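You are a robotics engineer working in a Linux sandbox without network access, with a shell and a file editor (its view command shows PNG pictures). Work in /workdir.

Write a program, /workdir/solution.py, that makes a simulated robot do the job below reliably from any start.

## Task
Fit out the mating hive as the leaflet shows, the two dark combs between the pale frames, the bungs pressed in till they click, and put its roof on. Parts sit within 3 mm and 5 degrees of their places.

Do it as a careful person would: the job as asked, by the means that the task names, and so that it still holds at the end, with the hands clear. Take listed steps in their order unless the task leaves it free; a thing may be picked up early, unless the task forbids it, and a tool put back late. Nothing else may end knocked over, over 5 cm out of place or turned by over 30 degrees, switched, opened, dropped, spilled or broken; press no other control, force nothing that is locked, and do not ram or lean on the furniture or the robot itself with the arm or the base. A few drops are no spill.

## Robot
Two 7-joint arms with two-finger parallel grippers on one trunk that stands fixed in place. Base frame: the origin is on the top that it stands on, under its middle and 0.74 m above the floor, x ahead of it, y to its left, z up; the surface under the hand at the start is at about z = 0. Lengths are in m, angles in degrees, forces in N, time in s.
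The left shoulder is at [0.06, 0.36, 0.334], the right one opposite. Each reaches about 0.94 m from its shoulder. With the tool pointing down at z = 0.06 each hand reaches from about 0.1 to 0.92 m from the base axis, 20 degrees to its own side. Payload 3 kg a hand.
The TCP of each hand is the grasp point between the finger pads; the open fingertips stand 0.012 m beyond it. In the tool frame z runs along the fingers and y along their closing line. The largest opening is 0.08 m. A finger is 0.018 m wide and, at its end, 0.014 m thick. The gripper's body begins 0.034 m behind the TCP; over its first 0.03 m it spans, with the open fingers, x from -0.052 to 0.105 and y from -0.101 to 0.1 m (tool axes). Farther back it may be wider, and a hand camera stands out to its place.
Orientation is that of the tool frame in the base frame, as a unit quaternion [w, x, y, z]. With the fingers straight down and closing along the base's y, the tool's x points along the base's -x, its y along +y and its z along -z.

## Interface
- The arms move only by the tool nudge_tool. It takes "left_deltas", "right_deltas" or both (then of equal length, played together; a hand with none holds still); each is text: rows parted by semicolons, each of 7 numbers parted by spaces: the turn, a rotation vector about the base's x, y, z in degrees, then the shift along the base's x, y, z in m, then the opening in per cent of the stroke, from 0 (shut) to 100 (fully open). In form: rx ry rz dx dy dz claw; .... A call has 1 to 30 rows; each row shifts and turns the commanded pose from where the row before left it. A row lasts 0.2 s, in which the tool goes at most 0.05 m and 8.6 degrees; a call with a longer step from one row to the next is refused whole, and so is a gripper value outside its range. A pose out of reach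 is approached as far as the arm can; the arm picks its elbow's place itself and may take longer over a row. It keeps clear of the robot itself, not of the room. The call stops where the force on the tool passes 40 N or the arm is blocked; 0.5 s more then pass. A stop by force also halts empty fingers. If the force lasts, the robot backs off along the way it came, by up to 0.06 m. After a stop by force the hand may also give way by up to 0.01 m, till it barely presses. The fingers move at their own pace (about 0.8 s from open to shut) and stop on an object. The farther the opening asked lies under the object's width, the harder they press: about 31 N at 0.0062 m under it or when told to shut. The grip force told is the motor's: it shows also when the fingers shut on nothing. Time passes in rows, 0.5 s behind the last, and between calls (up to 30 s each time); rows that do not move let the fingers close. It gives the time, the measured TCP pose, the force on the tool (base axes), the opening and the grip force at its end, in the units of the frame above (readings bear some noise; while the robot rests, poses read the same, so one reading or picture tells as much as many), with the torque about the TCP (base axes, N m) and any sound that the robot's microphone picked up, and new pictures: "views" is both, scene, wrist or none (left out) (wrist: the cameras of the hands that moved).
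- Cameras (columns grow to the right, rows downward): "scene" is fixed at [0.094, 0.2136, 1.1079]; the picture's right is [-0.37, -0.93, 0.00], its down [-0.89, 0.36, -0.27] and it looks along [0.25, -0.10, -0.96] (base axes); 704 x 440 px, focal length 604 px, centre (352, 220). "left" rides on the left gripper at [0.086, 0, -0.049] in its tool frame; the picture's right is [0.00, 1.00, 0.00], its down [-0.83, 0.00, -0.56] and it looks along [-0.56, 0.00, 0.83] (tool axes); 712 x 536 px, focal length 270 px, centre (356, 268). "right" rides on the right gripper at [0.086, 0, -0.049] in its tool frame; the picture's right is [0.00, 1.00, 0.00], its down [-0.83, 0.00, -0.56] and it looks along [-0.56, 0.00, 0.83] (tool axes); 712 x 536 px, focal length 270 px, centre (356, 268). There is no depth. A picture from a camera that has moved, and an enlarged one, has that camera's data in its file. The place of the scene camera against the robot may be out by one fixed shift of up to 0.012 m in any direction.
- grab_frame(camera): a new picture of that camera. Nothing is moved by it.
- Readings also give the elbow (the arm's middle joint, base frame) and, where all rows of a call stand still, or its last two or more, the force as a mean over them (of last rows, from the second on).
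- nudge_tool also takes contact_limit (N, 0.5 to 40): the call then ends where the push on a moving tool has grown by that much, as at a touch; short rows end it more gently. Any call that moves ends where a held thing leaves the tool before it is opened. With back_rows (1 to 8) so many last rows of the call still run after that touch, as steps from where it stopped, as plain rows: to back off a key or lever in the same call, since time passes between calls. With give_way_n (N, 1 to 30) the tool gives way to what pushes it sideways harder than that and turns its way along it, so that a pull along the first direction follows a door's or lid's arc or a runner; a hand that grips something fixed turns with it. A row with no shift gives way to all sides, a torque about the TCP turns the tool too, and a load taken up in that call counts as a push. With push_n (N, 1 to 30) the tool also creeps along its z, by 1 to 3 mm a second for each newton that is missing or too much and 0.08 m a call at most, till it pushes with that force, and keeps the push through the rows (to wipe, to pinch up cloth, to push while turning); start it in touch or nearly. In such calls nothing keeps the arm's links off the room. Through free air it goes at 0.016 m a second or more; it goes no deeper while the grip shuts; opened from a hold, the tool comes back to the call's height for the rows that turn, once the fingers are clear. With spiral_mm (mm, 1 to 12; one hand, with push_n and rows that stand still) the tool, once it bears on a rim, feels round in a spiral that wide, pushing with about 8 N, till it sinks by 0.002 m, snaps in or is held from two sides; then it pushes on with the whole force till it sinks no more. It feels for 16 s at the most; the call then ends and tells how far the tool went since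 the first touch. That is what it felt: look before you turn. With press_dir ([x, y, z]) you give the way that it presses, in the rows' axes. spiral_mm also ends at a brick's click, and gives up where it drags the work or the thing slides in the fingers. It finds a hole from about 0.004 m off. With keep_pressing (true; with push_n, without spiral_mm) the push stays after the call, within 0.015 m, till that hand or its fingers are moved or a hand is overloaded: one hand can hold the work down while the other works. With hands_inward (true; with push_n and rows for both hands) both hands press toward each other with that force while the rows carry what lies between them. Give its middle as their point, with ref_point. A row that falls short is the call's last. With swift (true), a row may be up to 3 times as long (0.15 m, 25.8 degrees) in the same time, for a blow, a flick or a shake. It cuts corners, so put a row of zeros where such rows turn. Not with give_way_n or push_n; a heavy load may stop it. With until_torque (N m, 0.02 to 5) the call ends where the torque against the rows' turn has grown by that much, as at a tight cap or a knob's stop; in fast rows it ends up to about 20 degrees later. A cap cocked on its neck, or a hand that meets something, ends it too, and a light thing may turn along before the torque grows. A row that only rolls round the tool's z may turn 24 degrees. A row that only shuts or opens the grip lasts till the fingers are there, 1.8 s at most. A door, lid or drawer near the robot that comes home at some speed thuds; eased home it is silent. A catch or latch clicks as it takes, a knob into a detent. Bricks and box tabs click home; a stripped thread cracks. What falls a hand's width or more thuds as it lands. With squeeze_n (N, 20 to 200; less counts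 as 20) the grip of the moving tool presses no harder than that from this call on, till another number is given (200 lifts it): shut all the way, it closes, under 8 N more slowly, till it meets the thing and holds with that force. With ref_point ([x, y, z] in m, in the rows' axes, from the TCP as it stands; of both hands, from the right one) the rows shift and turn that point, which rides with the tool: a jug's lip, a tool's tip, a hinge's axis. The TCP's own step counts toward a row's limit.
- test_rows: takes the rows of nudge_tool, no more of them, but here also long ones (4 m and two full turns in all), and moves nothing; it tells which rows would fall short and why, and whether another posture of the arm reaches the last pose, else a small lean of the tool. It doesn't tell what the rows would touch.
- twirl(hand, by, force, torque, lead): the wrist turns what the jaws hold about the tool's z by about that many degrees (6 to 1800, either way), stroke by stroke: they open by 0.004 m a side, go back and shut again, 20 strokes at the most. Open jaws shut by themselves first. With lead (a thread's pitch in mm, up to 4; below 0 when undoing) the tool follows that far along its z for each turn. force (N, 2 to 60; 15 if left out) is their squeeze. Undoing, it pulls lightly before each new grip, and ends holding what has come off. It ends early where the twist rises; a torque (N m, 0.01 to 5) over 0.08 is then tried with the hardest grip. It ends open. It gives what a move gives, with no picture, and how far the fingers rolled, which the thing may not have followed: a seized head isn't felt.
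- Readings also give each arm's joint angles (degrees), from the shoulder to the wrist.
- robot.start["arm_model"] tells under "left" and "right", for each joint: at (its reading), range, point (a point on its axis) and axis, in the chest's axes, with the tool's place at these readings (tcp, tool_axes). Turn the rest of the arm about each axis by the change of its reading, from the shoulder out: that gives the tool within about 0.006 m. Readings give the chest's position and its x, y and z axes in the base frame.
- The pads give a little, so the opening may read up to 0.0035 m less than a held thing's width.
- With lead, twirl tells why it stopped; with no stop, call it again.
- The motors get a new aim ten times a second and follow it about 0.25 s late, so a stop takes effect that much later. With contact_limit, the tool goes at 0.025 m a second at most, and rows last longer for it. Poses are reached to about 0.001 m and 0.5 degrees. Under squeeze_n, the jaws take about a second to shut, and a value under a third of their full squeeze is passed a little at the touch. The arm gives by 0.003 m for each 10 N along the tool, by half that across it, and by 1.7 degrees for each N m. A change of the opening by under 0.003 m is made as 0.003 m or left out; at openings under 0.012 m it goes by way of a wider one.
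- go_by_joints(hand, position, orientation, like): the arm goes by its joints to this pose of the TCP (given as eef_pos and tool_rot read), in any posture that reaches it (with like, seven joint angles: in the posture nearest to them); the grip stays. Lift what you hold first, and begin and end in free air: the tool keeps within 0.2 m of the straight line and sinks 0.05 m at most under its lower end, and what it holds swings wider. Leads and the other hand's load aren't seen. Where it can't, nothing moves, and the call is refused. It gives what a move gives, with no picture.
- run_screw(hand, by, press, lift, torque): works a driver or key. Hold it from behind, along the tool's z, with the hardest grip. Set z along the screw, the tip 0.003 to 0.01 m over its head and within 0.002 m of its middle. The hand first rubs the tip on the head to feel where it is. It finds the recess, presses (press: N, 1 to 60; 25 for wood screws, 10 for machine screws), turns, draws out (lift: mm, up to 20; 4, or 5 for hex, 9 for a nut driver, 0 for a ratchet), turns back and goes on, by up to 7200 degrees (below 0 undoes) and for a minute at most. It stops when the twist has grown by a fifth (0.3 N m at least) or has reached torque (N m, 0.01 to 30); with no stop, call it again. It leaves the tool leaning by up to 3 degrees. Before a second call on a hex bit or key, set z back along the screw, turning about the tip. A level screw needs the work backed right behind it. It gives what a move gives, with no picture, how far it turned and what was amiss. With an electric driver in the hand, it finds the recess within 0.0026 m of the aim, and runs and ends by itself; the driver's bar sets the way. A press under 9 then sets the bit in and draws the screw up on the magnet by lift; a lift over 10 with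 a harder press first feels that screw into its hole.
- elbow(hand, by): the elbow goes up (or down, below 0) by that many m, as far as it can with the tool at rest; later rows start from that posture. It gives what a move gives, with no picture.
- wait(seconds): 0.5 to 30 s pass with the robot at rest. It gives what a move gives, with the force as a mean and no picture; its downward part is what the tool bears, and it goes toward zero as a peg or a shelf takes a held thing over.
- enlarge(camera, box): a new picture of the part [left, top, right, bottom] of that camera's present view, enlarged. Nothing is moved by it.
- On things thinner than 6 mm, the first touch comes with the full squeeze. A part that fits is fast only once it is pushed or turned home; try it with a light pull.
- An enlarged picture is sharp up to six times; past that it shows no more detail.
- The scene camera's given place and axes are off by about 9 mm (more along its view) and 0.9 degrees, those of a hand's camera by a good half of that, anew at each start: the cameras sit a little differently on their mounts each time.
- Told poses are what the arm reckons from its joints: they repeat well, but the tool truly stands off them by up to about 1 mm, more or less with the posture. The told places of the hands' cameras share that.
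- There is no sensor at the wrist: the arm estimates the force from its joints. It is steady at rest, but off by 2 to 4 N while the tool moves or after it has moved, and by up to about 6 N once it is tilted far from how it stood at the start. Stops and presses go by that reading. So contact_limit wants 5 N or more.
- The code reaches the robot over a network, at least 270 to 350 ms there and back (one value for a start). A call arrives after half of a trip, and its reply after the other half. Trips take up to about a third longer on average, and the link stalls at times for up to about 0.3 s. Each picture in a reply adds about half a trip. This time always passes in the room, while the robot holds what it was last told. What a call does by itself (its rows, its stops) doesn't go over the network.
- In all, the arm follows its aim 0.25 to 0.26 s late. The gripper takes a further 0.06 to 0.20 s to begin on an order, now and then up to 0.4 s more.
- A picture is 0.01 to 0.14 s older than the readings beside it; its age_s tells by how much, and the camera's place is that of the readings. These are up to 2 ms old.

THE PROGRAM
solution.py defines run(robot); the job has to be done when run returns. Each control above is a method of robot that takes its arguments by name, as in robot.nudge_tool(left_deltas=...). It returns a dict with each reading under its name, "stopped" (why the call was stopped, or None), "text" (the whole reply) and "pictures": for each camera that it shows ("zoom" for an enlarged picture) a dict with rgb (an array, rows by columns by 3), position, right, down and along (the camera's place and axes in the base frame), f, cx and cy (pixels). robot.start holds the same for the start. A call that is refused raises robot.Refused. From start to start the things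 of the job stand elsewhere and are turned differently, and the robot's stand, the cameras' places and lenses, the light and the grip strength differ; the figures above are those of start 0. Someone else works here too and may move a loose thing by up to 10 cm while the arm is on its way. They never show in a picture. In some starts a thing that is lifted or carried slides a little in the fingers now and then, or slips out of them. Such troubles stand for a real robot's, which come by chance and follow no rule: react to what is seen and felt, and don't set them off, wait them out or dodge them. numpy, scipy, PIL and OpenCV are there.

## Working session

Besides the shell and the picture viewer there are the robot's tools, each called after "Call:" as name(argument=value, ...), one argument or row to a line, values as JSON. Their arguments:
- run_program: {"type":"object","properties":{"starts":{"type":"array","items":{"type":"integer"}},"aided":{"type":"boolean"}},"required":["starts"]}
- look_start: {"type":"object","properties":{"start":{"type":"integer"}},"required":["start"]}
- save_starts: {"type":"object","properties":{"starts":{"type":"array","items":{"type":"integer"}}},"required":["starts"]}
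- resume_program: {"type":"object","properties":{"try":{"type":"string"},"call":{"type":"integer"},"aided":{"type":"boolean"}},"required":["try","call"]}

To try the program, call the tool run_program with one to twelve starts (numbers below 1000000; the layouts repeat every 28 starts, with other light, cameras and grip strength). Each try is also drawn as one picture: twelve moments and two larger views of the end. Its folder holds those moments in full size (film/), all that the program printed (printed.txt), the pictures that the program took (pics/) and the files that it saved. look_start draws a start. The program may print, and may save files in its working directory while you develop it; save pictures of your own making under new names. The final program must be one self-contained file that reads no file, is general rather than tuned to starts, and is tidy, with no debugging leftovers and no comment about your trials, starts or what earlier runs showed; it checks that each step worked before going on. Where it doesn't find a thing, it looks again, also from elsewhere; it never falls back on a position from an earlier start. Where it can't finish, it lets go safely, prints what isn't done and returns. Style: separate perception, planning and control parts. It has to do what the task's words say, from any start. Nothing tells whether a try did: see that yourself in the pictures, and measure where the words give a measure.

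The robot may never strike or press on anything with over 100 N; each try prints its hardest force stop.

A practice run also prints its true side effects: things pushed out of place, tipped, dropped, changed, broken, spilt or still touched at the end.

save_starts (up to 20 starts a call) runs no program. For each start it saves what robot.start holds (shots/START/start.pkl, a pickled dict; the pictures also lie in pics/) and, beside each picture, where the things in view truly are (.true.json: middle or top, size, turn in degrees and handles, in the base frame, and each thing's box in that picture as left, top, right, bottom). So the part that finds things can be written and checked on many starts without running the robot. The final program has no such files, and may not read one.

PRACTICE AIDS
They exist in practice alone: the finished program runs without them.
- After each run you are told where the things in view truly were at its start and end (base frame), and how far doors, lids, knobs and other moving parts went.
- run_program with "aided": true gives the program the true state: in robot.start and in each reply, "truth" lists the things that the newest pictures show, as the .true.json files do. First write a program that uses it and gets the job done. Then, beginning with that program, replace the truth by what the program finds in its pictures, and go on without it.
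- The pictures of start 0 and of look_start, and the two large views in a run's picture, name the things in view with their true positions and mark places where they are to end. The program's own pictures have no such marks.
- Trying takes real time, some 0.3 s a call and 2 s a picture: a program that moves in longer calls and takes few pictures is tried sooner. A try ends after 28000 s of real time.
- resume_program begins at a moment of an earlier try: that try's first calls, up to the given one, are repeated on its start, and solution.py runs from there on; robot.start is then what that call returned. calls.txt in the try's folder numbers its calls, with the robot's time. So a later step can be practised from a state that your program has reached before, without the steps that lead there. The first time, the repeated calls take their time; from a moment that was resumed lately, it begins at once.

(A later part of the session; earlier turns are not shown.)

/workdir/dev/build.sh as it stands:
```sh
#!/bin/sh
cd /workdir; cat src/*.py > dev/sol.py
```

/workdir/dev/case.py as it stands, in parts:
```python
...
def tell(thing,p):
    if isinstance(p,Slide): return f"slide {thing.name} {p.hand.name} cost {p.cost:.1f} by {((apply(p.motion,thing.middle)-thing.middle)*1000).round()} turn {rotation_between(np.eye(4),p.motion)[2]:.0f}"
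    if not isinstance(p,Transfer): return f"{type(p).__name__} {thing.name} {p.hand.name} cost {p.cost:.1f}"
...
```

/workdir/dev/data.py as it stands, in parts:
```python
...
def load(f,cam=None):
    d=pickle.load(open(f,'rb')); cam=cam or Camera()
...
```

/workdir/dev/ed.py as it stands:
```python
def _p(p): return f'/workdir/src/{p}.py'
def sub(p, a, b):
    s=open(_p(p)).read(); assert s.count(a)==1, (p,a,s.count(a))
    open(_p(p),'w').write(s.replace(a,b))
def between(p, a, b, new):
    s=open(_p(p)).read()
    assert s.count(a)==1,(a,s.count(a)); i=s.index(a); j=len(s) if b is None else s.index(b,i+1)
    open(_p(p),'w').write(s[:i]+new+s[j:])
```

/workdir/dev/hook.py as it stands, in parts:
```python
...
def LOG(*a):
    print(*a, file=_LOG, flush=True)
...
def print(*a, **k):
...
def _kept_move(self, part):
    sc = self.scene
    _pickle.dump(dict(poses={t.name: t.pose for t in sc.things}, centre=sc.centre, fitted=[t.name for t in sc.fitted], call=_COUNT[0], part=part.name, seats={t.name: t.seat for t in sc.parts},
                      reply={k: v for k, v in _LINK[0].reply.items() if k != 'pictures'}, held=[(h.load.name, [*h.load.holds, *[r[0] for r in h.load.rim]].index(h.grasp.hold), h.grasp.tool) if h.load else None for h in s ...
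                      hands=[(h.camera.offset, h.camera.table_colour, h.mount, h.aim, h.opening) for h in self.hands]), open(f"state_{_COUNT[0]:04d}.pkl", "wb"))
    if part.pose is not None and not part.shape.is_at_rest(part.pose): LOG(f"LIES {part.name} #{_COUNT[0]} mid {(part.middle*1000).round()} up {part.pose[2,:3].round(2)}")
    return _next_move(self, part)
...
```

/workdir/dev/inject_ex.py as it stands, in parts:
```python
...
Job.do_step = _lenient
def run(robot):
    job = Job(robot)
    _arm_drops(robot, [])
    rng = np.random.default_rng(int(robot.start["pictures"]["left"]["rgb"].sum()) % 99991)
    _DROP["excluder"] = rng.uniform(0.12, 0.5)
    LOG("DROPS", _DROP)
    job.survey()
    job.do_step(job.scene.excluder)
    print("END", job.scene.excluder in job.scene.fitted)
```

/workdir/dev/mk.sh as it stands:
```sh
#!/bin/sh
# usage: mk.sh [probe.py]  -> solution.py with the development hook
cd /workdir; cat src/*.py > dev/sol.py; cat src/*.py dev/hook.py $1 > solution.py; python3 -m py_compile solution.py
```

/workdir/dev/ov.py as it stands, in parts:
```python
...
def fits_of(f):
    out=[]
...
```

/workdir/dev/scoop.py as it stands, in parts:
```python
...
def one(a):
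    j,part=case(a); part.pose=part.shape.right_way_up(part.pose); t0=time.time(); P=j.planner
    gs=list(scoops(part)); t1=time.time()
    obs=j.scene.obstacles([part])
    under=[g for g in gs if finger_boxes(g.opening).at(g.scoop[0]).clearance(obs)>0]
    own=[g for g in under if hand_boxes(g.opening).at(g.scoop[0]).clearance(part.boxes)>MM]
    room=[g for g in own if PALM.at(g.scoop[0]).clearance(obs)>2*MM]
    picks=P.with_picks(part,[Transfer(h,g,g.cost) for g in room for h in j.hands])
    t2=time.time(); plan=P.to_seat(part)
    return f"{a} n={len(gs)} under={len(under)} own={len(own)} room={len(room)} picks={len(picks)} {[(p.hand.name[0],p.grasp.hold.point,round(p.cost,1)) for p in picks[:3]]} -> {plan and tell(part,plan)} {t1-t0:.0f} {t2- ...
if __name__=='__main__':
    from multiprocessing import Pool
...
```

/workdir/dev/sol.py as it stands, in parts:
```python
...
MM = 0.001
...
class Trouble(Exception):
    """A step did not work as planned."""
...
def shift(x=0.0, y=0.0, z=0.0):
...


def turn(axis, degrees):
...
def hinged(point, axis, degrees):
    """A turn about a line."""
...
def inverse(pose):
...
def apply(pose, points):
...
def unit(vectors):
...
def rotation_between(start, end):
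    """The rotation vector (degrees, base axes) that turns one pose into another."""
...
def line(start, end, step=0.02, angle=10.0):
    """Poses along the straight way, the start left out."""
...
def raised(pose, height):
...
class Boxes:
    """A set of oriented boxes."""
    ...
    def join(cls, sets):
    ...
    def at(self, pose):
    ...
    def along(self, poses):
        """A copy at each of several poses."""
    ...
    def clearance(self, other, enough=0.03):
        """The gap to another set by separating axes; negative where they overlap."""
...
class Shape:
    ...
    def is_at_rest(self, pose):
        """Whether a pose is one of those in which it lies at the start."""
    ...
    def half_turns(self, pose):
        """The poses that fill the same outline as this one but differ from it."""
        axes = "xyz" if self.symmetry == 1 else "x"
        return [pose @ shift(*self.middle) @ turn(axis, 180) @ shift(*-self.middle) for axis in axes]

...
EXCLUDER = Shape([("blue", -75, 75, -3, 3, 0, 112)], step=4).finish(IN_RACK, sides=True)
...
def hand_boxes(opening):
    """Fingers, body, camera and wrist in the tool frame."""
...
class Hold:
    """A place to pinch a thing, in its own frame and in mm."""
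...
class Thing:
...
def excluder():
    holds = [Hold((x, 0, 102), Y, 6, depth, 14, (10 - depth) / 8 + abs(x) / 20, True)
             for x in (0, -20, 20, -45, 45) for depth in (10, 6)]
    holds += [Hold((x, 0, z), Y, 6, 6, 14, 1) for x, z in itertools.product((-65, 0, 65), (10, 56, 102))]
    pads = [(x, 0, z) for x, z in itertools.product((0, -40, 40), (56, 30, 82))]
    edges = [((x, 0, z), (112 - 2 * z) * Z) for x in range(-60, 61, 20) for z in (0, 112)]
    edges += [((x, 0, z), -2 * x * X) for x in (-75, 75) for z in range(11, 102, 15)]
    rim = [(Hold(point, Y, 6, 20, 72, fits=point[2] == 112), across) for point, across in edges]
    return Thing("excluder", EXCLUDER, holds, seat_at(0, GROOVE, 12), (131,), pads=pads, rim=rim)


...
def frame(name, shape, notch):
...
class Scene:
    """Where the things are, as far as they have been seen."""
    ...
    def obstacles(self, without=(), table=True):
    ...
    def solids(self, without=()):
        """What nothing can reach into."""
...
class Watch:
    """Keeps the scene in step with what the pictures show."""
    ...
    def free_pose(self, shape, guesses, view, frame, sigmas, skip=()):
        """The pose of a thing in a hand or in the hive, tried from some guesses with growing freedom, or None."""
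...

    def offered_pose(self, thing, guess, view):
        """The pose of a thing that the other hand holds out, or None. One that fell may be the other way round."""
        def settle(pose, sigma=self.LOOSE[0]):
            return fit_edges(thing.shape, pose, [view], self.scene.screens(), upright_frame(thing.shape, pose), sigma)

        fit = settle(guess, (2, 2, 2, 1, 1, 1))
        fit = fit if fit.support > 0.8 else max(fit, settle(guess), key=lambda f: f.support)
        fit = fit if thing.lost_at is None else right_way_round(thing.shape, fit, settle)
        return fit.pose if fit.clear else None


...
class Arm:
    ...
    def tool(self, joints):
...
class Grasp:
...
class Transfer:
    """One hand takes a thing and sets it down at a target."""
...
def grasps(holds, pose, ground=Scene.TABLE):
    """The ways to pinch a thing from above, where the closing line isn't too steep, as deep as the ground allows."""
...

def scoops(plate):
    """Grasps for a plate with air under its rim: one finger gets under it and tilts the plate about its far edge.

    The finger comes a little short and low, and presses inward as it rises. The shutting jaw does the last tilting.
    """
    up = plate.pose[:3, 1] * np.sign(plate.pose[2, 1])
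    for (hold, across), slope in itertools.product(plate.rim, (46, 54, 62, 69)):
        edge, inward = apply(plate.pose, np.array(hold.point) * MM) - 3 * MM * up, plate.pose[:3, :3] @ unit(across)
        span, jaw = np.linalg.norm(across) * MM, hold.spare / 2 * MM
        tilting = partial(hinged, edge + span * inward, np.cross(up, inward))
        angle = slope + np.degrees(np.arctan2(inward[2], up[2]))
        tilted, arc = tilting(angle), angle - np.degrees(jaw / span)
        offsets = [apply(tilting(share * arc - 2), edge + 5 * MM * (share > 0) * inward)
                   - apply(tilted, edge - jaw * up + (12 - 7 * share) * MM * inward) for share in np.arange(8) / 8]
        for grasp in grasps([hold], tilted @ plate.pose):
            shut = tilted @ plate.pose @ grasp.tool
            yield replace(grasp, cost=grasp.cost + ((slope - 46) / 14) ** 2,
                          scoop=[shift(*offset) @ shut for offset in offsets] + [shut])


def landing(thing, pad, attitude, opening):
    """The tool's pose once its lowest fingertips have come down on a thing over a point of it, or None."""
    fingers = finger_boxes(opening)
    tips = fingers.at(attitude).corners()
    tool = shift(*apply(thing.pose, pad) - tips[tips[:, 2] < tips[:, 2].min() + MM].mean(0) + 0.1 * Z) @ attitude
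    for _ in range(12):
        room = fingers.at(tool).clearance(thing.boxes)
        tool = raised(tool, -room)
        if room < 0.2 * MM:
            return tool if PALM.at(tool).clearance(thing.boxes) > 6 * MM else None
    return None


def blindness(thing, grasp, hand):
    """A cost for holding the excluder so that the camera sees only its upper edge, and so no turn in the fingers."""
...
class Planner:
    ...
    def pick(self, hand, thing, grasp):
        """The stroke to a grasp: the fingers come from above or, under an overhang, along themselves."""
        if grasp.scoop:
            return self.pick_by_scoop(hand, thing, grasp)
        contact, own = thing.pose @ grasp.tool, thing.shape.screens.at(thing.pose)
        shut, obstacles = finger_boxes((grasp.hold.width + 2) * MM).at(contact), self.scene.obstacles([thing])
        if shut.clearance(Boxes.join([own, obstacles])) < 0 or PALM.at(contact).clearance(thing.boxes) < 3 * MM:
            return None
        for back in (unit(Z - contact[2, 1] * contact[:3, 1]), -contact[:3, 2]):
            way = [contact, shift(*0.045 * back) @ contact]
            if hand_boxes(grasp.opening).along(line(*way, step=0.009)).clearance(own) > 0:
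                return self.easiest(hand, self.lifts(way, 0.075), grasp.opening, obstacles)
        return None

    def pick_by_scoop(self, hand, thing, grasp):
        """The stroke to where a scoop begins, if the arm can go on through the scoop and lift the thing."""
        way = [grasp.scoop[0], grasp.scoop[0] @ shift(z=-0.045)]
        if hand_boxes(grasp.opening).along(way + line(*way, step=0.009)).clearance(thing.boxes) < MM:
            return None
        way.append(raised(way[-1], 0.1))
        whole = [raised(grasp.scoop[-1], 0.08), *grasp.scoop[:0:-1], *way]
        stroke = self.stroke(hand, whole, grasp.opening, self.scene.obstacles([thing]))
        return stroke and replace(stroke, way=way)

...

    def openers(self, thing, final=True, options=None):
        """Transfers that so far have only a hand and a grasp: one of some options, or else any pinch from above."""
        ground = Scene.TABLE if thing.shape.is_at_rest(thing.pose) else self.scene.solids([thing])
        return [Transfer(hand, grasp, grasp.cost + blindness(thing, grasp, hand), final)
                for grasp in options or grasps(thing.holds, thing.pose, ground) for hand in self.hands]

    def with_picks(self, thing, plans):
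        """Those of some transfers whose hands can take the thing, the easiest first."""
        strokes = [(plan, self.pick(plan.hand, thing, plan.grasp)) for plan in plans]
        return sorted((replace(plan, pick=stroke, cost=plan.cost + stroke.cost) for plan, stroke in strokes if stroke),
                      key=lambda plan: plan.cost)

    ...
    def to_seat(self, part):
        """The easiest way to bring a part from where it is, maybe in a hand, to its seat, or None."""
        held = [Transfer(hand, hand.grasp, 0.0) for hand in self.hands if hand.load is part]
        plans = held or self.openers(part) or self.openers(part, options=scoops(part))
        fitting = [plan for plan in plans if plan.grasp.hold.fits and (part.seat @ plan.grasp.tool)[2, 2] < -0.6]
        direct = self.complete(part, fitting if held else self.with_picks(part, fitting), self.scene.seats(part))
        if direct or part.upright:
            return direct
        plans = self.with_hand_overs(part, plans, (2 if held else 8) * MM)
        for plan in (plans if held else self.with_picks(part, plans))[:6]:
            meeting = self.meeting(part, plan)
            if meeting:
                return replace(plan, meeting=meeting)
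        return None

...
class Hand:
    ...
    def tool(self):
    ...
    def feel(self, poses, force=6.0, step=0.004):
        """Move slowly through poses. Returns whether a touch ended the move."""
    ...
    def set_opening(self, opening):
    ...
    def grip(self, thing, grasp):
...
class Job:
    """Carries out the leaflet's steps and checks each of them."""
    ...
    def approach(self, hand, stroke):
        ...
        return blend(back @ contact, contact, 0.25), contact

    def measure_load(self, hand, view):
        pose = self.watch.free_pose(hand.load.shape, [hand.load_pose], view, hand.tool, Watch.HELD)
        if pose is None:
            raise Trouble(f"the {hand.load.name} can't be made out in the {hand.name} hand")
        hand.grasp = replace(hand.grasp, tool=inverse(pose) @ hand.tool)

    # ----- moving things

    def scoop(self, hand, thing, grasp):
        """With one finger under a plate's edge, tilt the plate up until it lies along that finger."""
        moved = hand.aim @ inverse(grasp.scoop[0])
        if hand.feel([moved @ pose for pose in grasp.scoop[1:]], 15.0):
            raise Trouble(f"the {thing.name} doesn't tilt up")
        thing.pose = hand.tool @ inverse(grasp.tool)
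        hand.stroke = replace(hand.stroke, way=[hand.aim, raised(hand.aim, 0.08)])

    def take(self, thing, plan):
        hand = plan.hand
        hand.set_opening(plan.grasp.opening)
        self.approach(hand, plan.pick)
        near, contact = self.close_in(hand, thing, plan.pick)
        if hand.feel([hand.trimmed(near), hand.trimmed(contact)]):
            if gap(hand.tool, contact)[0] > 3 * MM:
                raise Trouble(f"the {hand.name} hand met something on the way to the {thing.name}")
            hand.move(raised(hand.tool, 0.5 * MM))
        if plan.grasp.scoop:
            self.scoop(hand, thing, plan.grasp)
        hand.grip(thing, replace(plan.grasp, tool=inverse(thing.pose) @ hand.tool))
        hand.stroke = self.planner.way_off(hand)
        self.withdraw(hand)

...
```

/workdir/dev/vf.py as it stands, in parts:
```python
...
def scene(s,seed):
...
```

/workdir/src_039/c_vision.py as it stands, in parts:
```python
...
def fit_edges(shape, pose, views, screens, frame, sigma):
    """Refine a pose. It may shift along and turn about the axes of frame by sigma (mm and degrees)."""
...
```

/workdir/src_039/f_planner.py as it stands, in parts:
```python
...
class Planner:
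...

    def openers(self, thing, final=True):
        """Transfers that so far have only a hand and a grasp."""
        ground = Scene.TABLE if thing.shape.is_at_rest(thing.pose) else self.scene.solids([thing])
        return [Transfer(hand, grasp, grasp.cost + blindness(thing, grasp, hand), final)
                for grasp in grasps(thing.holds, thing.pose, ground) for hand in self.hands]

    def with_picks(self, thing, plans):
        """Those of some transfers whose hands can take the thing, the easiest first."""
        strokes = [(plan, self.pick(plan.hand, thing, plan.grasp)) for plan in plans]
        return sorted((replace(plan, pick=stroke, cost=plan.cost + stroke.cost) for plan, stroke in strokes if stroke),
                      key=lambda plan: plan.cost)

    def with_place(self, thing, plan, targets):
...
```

View /tmp/m.jpg

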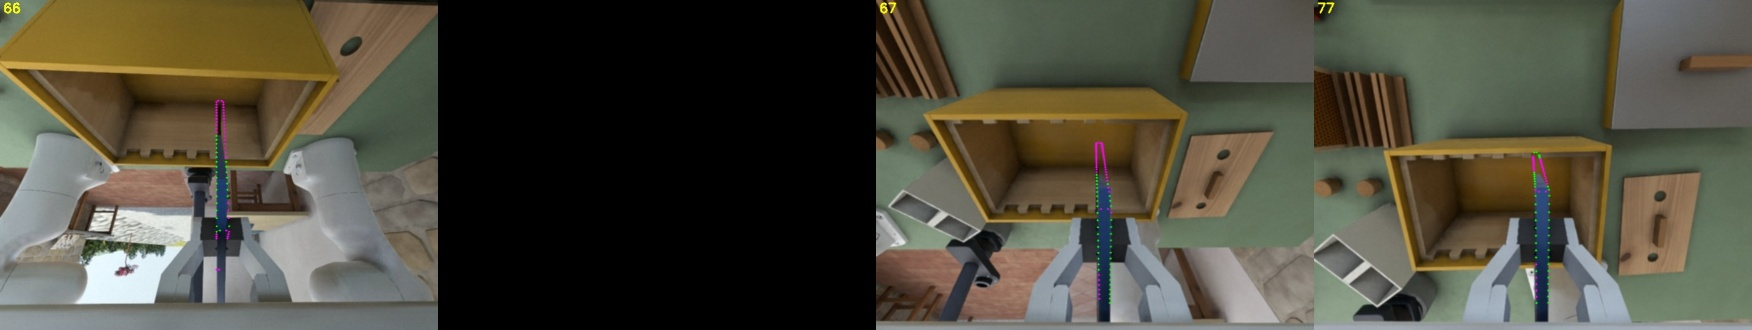

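```bash
cd /workdir; cat > /tmp/t.py <<'EOF'
from ov import *
for run,n in (('042_start1052',66),('042_start1058',67),('042_start1058',77),('042_start1058',83)):
    f=f'/workdir/runs/{run}/v{n:03d}'; v=load(f+'.pkl'); name,pose,_,frame,_,scr,_=fits_of(f+'.fits')[0]; scr=Boxes(*scr)
    com=apply(inverse(frame)@pose,EXCLUDER.middle); down=frame[:3,:3].T@-Z
    hang=np.degrees(np.arctan2(down[0],down[2])-np.arctan2(com[0],com[2])); out=[]
    for a in range(-60,61,15):
        g=frame@turn('y',a)@inverse(frame)@pose
        fit=fit_edges(EXCLUDER,g,[v],scr,frame,(3,0.7,3,1,8,1))
        out.append(f"{a}:{fit.support:.2f}/{fit.count}/{(rotation_between(pose,fit.pose)@frame[:3,1]):.0f}")
    print(run[-4:],n,f'hang {hang:.0f} |',' '.join(out))
EOF
dev/py /tmp/t.py; grep -n "def clear" -A3 src/c_vision.py; grep -n "def merit" -A3 src/c_vision.py; grep -A12 "#83 t" runs/042_start1058/log.txt | grep -c "fit"; sed -n '/#83 t/,$p' runs/042_start1058/log.txt | grep "fit EX\|STEP\|PLAN" | sed "s/ \+/ /g; s/->.*//" | cut -c1-110 | sed -n 4,12p
```

```text
1052 66 hang 38 | -60:0.77/32/-60 -45:0.88/90/-41 -30:0.90/90/-38 -15:0.58/112/-24 0:0.39/60/-2 15:0.29/60/17 30:0.35/54/29 45:0.37/44/47 60:0.44/38/60
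1058 67 hang 43 | -60:0.58/30/-58 -45:0.57/28/-43 -30:0.69/46/-28 -15:0.46/73/-22 0:0.39/98/-8 15:0.33/113/5 30:0.17/60/29 45:0.17/60/34 60:0.18/50/60
1058 77 hang 43 | -60:0.55/29/-59 -45:0.51/30/-45 -30:0.50/26/-29 -15:0.52/92/-0 0:0.56/68/1 15:0.53/90/1 30:0.27/100/30 45:0.16/60/45 60:0.21/60/58
1058 83 hang 43 | -60:0.51/26/-60 -45:0.57/30/-45 -30:0.51/28/-29 -15:0.59/32/-16 0:0.55/92/1 15:0.51/96/4 30:0.40/105/19 45:0.21/60/44 60:0.16/60/59
197:    def clear(self):
198-        return self.count >= 20 and self.support > 0.55
199-
200-    @property
215:    def merit(self):
216-        """The same with less weight on missed edges, for poses from which different edges can be seen."""
217-        return (self.support - 1 / 3) * self.count
218-
6
PLAN fit excluder left cost 3.7 tilt 18 FROM HAND (-45, 0, 102) w6 0.1s
STEP insert
 fit EXCLUDER s=2 sup=0.46 n=94 d=[-0.79 -0.11 -0.88] r=[ 0.19 0.24 -0.04] 
 fit EXCLUDER s=8 sup=0.82 n=45 d=[ 8.51 -0.76 2.13] r=[-0.07 -5.53 -0.29] 
 fit EXCLUDER s=2 sup=0.51 n=76 d=[-1.59 -0.1 -0.42] r=[-0.02 0.92 -0.05] 
 fit EXCLUDER s=8 sup=0.80 n=30 d=[19.62 -0.62 11.22] r=[ -0.07 -10.35 -0.52] 
 fit EXCLUDER s=14 sup=0.58 n=68 d=[ 0.04 -0.23 0.27] r=[-0.04 0.29 -0.14] 
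STEP sits_right
 fit EXCLUDER s=1.5 sup=0.96 n=78 d=[-0.16 -0.01 0.01] r=[ 0.02 -0.02 -0.13] 
```

```bash
cd /workdir; grep -n "def right_way_round" -A12 src/*.py | cut -d- -f3- | cut -c1-130; grep -n "half_turns\|right_way_round" src/*.py | cut -c1-150
```

```text
src/d_detect.py:205:def right_way_round(shape, fit, settle):
    """A fit, or that of the shape turned by a half turn if this explains clearly more of the picture."""
    rivals = [rival for rival in map(settle, shape.half_turns(fit.pose)) if rival.support > 0.75]
    return max([fit, *rivals], key=lambda option: option.merit * (1.06 if option is fit else 1))


class Watch:
    """Keeps the scene in step with what the pictures show."""

    # How far a pose may be off, in mm along and degrees about x, y and z.
    LYING = (3, 3, 1, 0.3, 0.3, 2)
    STANDING = (3, 3, 3, 1.5, 1.5, 2)
    STEADY = (1.5, 1.5, 1, 0.15, 0.15, 0.3)
src/b_things.py:147:    def half_turns(self, pose):
src/b_things.py:159:        return self.half_turns(pose)[0] if self is EXCLUDER and pose[2, 2] < -0.1 else pose
src/d_detect.py:198:        for variants in (self._laid, self.shape.half_turns):
src/d_detect.py:205:def right_way_round(shape, fit, settle):
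src/d_detect.py:207:    rivals = [rival for rival in map(settle, shape.half_turns(fit.pose)) if rival.support > 0.75]
src/d_detect.py:259:            fit = right_way_round(thing.shape, fit, lambda pose: search.settle(pose, self.STANDING))
src/d_detect.py:315:        fit = fit if thing.lost_at is None else right_way_round(thing.shape, fit, settle)
```

```bash
cd /workdir; cat > /tmp/e1.py <<'EOF'
from ed import *
sub('b_things', '''        axes = "xyz" if self.symmetry == 1 else "x"
        return [pose @ shift(*self.middle) @ turn(axis, 180) @ shift(*-self.middle) for axis in axes]''',
'''        axes = (X, Y, Z) if self.symmetry == 1 else () if self is EXCLUDER else (X,)
        return [pose @ hinged(self.middle, axis, 180) for axis in axes]''')
sub('b_things', "return self.half_turns(pose)[0] if self is", "return pose @ hinged(self.middle, X, 180) if self is")
between('b_things', '    edges = [((x, 0, z), (112', '    return Thing("excluder"', '''    edges = [((x, 0, z), (112 - 2 * z) * Z, abs(x), z > 0 and abs(x) < 30) for x in range(-60, 61, 20) for z in (0, 112)]
    edges += [((x, 0, z), -2 * x * X, abs(z - 56), False) for x in (-75, 75) for z in range(11, 102, 15)]
    rim = [(Hold(point, Y, 6, depth, 72, off_centre / 25 + (15 - depth) / 3, fits, (0, 15, -15, 30, -30)), across)
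           for point, across, off_centre, fits in edges for depth in (15, 9)]
''')
between('f_planner', 'def scoops(plate):', 'def landing(thing', '''def scoops(plate, obstacles):
    """Grasps for a plate with air under its rim: one finger gets under it and tilts the plate about its far edge.

    The finger presses inward as it rises, so that the plate's edge can't slide off it.
    """
    up = plate.pose[:3, 1] * np.sign(plate.pose[2, 1])
    for (hold, across), slope in itertools.product(plate.rim, (46, 54, 62, 69)):
        edge, inward = apply(plate.pose, np.array(hold.point) * MM) - 3 * MM * up, plate.pose[:3, :3] @ unit(across)
        tilting = partial(hinged, edge + np.linalg.norm(across) * MM * inward, np.cross(up, inward))
        angle = slope + np.degrees(np.arctan2(inward[2], up[2]))
        tilted = tilting(angle)
        offsets = [apply(tilting(share * (angle - 4) - 1.5), edge + (4 * (share > 0) + 8 * share) * MM * inward)
                   - apply(tilted, edge - hold.spare / 2 * MM * up) for share in np.linspace(0, 1, 9)]
        for grasp in grasps([hold], tilted @ plate.pose):
            way = [shift(*offset) @ tilted @ plate.pose @ grasp.tool for offset in offsets]
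            if hand_boxes(grasp.opening).at(way[0]).clearance(obstacles) > 0:
                yield replace(grasp, cost=grasp.cost + ((slope - 46) / 14) ** 2, scoop=way)


''')
sub('f_planner', '''        plans = held or self.openers(part) or self.openers(part, options=scoops(part))
''', '''        plans = held or self.openers(part) or self.scoopers(part)
''')
between('f_planner', '    def openers(self', '    def with_picks(', '''    def openers(self, thing, final=True):
        """Transfers that so far have only a hand and a grasp."""
        ground = Scene.TABLE if thing.shape.is_at_rest(thing.pose) else self.scene.solids([thing])
        return [Transfer(hand, grasp, grasp.cost + blindness(thing, grasp, hand), final)
                for grasp in grasps(thing.holds, thing.pose, ground) for hand in self.hands]

    def scoopers(self, part):
        """Transfers that so far have only a hand and a grasp that begins with a scoop."""
        options = sorted(scoops(part, self.scene.obstacles()), key=lambda grasp: grasp.cost)[:80]
        return [Transfer(hand, grasp, grasp.cost) for grasp in options for hand in self.hands]

''')
sub('f_planner', '''        if hand_boxes(grasp.opening).along(way + line(*way, step=0.009)).clearance(thing.boxes) < MM:''',
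'''        if hand_boxes(grasp.opening).along(line(*way, step=0.009)).clearance(thing.boxes) < 0.5 * MM:''')
between('h_job', '    def scoop(self', '    def take(self', '''    def scoop(self, hand, thing, grasp):
        """With one finger under a plate's edge, tilt the plate up until it lies along that finger."""
        moved = hand.aim @ inverse(grasp.scoop[0])
        if hand.feel([moved @ pose for pose in grasp.scoop[1:]], 15.0):
            raise Trouble(f"the {thing.name} doesn't tilt up")
        hand.stroke = replace(hand.stroke, way=[hand.aim, raised(hand.aim, 0.08)])

''')
sub('h_job', '''        hand = plan.hand
        hand.set_opening(plan.grasp.opening)
        self.approach(hand, plan.pick)''', '''        hand, grasp = plan.hand, plan.grasp
        hand.set_opening(grasp.opening)
        self.approach(hand, plan.pick)''')
sub('h_job', '''        if plan.grasp.scoop:
            self.scoop(hand, thing, plan.grasp)
        hand.grip(thing, replace(plan.grasp, tool=inverse(thing.pose) @ hand.tool))
''', '''        if grasp.scoop:
            self.scoop(hand, thing, grasp)
        hand.grip(thing, grasp if grasp.scoop else replace(grasp, tool=inverse(thing.pose) @ hand.tool))
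''')
between('h_job', '    def measure_load(self', '    # ----- moving things', '''    def measure_load(self, hand, view):
        """Measure how a thing sits in the fingers. A hold in which it has swung far won't do for fitting it."""
        pose = self.watch.free_pose(hand.load.shape, [hand.load_pose], view, hand.tool, Watch.HELD)
        swung = None if pose is not None else self.watch.swung_pose(hand.load, hand.load_pose, view, hand.tool)
        if swung is not None:
            hand.grasp = Grasp(replace(hand.grasp.hold, fits=False), inverse(swung) @ hand.tool, hand.grasp.cost)
            raise Trouble(f"the {hand.load.name} has swung in the {hand.name} hand")
        if pose is None:
            raise Trouble(f"the {hand.load.name} can't be made out in the {hand.name} hand")
        hand.grasp = replace(hand.grasp, tool=inverse(pose) @ hand.tool)

''')
sub('d_detect', '''    def offered_pose(self''', '''    def swung_pose(self, thing, guess, view, tool):
        """The pose of a plate that has swung down about the line between the fingers, or None."""
        middle = apply(guess, thing.shape.middle) - tool[:3, 3]
        downward = np.sign(np.cross(middle, -Z) @ tool[:3, 1]) * tool[:3, 1]
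        guesses = [hinged(tool[:3, 3], downward, angle) @ guess for angle in (25, 37, 50, 65)]
        return self.free_pose(thing.shape, guesses, view, tool, [(3, 0.7, 3, 1, 8, 1)]) if thing.rim else None

    def offered_pose(self''')
EOF
dev/py /tmp/e1.py; sh dev/build.sh; awk 'length>120' dev/sol.py
python3 - <<'EOF'
s=open('dev/hook.py').read().replace("[*h.load.holds, *[r[0] for r in h.load.rim]].index(h.grasp.hold)","next(i for i, o in enumerate([*h.load.holds, *[r[0] for r in h.load.rim]]) if (o.point, o.depth, o.spare) == (h.grasp.hold.point, h.grasp.hold.depth, h.grasp.hold.spare))")
open('dev/hook.py','w').write(s)
s=open('dev/scoop.py').read()
a=s.index("    gs=list("); b=s.index("if __name__")
s=s[:a]+'''    ps=P.scoopers(part); picks=P.with_picks(part,ps); t1=time.time(); plan=P.to_seat(part)
    return f"{a} n={len(ps)} picks={len(picks)} -> {plan and tell(part,plan)} {plan and (plan.grasp.hold.depth, round(np.degrees(np.arccos(abs(plan.grasp.scoop[0][2,1])))))} {t1-t0:.0f} {time.time()-t1:.0f}s"
'''+s[b:]
open('dev/scoop.py','w').write(s)
EOF
echo "040/1045:47 040/1046:47 040/1047:45 040/1050:45 040/1051:47 040/1052:45 031/1008:107 031/1026:147 042/1047:45 042/1050:45 042/1051:47 042/1052:45" > /tmp/sc.txt; dev/py scoop.py $(cat /tmp/sc.txt)
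```

```text
    edges = [((x, 0, z), (112 - 2 * z) * Z, abs(x), z > 0 and abs(x) < 30) for x in range(-60, 61, 20) for z in (0, 112)]
040/1045:47 n=84 picks=28 -> fit excluder right cost 8.4 (75, 0, 26) w6 MEET  (9, 70) 4 9s
040/1046:47 n=14 picks=5 -> fit excluder right cost 8.9 (75, 0, 101) w6 MEET  (15, 63) 2 8s
040/1047:45 n=62 picks=13 -> fit excluder left cost 5.6 (-75, 0, 101) w6 MEET  (15, 56) 4 9s
040/1050:45 n=2 picks=1 -> None None 3 5s
040/1051:47 n=160 picks=104 -> fit excluder right cost 3.0 (0, 0, 0) w6 MEET  (15, 54) 7 11s
040/1052:45 n=160 picks=97 -> fit excluder left cost 4.1 (75, 0, 86) w6 MEET  (15, 56) 7 10s
031/1008:107 n=160 picks=52 -> fit excluder right cost 11.8 (20, 0, 112) w6   (9, 63) 6 2s
031/1026:147 n=4 picks=0 -> None None 3 6s
042/1047:45 n=160 picks=15 -> fit excluder left cost 7.4 (20, 0, 112) w6   (9, 49) 4 3s
042/1050:45 n=68 picks=36 -> fit excluder right cost 8.5 (-20, 0, 112) w6   (9, 63) 5 3s
042/1051:47 n=160 picks=120 -> fit excluder right cost 3.5 (-75, 0, 86) w6 MEET  (15, 56) 8 12s
042/1052:45 n=84 picks=43 -> fit excluder left cost 7.5 (-75, 0, 101) w6 MEET  (9, 62) 6 9s
```

```bash
cd /workdir; cat > /tmp/e1.py <<'EOF'
from ed import *
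sub('b_things', '''    edges = [((x, 0, z), (112 - 2 * z) * Z, abs(x), z > 0 and abs(x) < 30) for x in range(-60, 61, 20) for z in (0, 112)]''',
'''    edges = [((x, 0, z), (112 - 2 * z) * Z, abs(x), z > 0 and abs(x) < 30)
             for x, z in itertools.product(range(-60, 61, 20), (0, 112))]''')
EOF
dev/py /tmp/e1.py
python3 - <<'EOF'
s=open('dev/inject_ex.py').read().replace('rng.uniform(0.12, 0.5)','rng.uniform(0.14, 0.38)')
s=s.replace("def run(robot):",'''def _tr(link):
    t = [t for t in link.reply.get("truth", []) if t["name"] == "queen excluder"]
    return t and f"c={(np.array(t[0]['centre'])*1000).round()} tilt={t[0].get('tilt')} z={t[0].get('foot_top_z')}"
_scoop = Job.scoop
def _scoop2(self, hand, thing, grasp):
    LOG("TRUE before", _tr(self.link), "depth", grasp.hold.depth, "slope", np.degrees(np.arccos(abs(grasp.scoop[0][2, 1]))).round())
    _scoop(self, hand, thing, grasp)
    LOG("TRUE after", _tr(self.link), "want", (apply(hand.tool @ inverse(grasp.tool), EXCLUDER.middle) * 1000).round())
Job.scoop = _scoop2
def run(robot):''')
open('dev/inject_ex.py','w').write(s)
EOF
cat > dev/exsum.sh <<'EOF'
#!/bin/sh
for d in /workdir/runs/$1_start*; do echo "== ${d##*start}"; sed -n '/INJECT/,$p' $d/log.txt | grep "LIES\|PLAN\|PRINT\|TRUE" | grep -v "slipped" | sed 's/the excluder//; s/excluder:\?//; s/LIES //; s/PLAN //; s/PRINT //; s/TRUE //; s/ \+/ /g; s/ w6 / /; s/tilt [-0-9]* //; s/ [0-9.]*s$//; s/ d=\[.*//; s/cost //; s/\.\([] ]\)/\1/g' | tr '\n' '|' | cut -c1-${2:-700}; echo; done
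EOF
sh dev/mk.sh dev/inject_ex.py; cp -r src src_043
```

```text
(no output)
```

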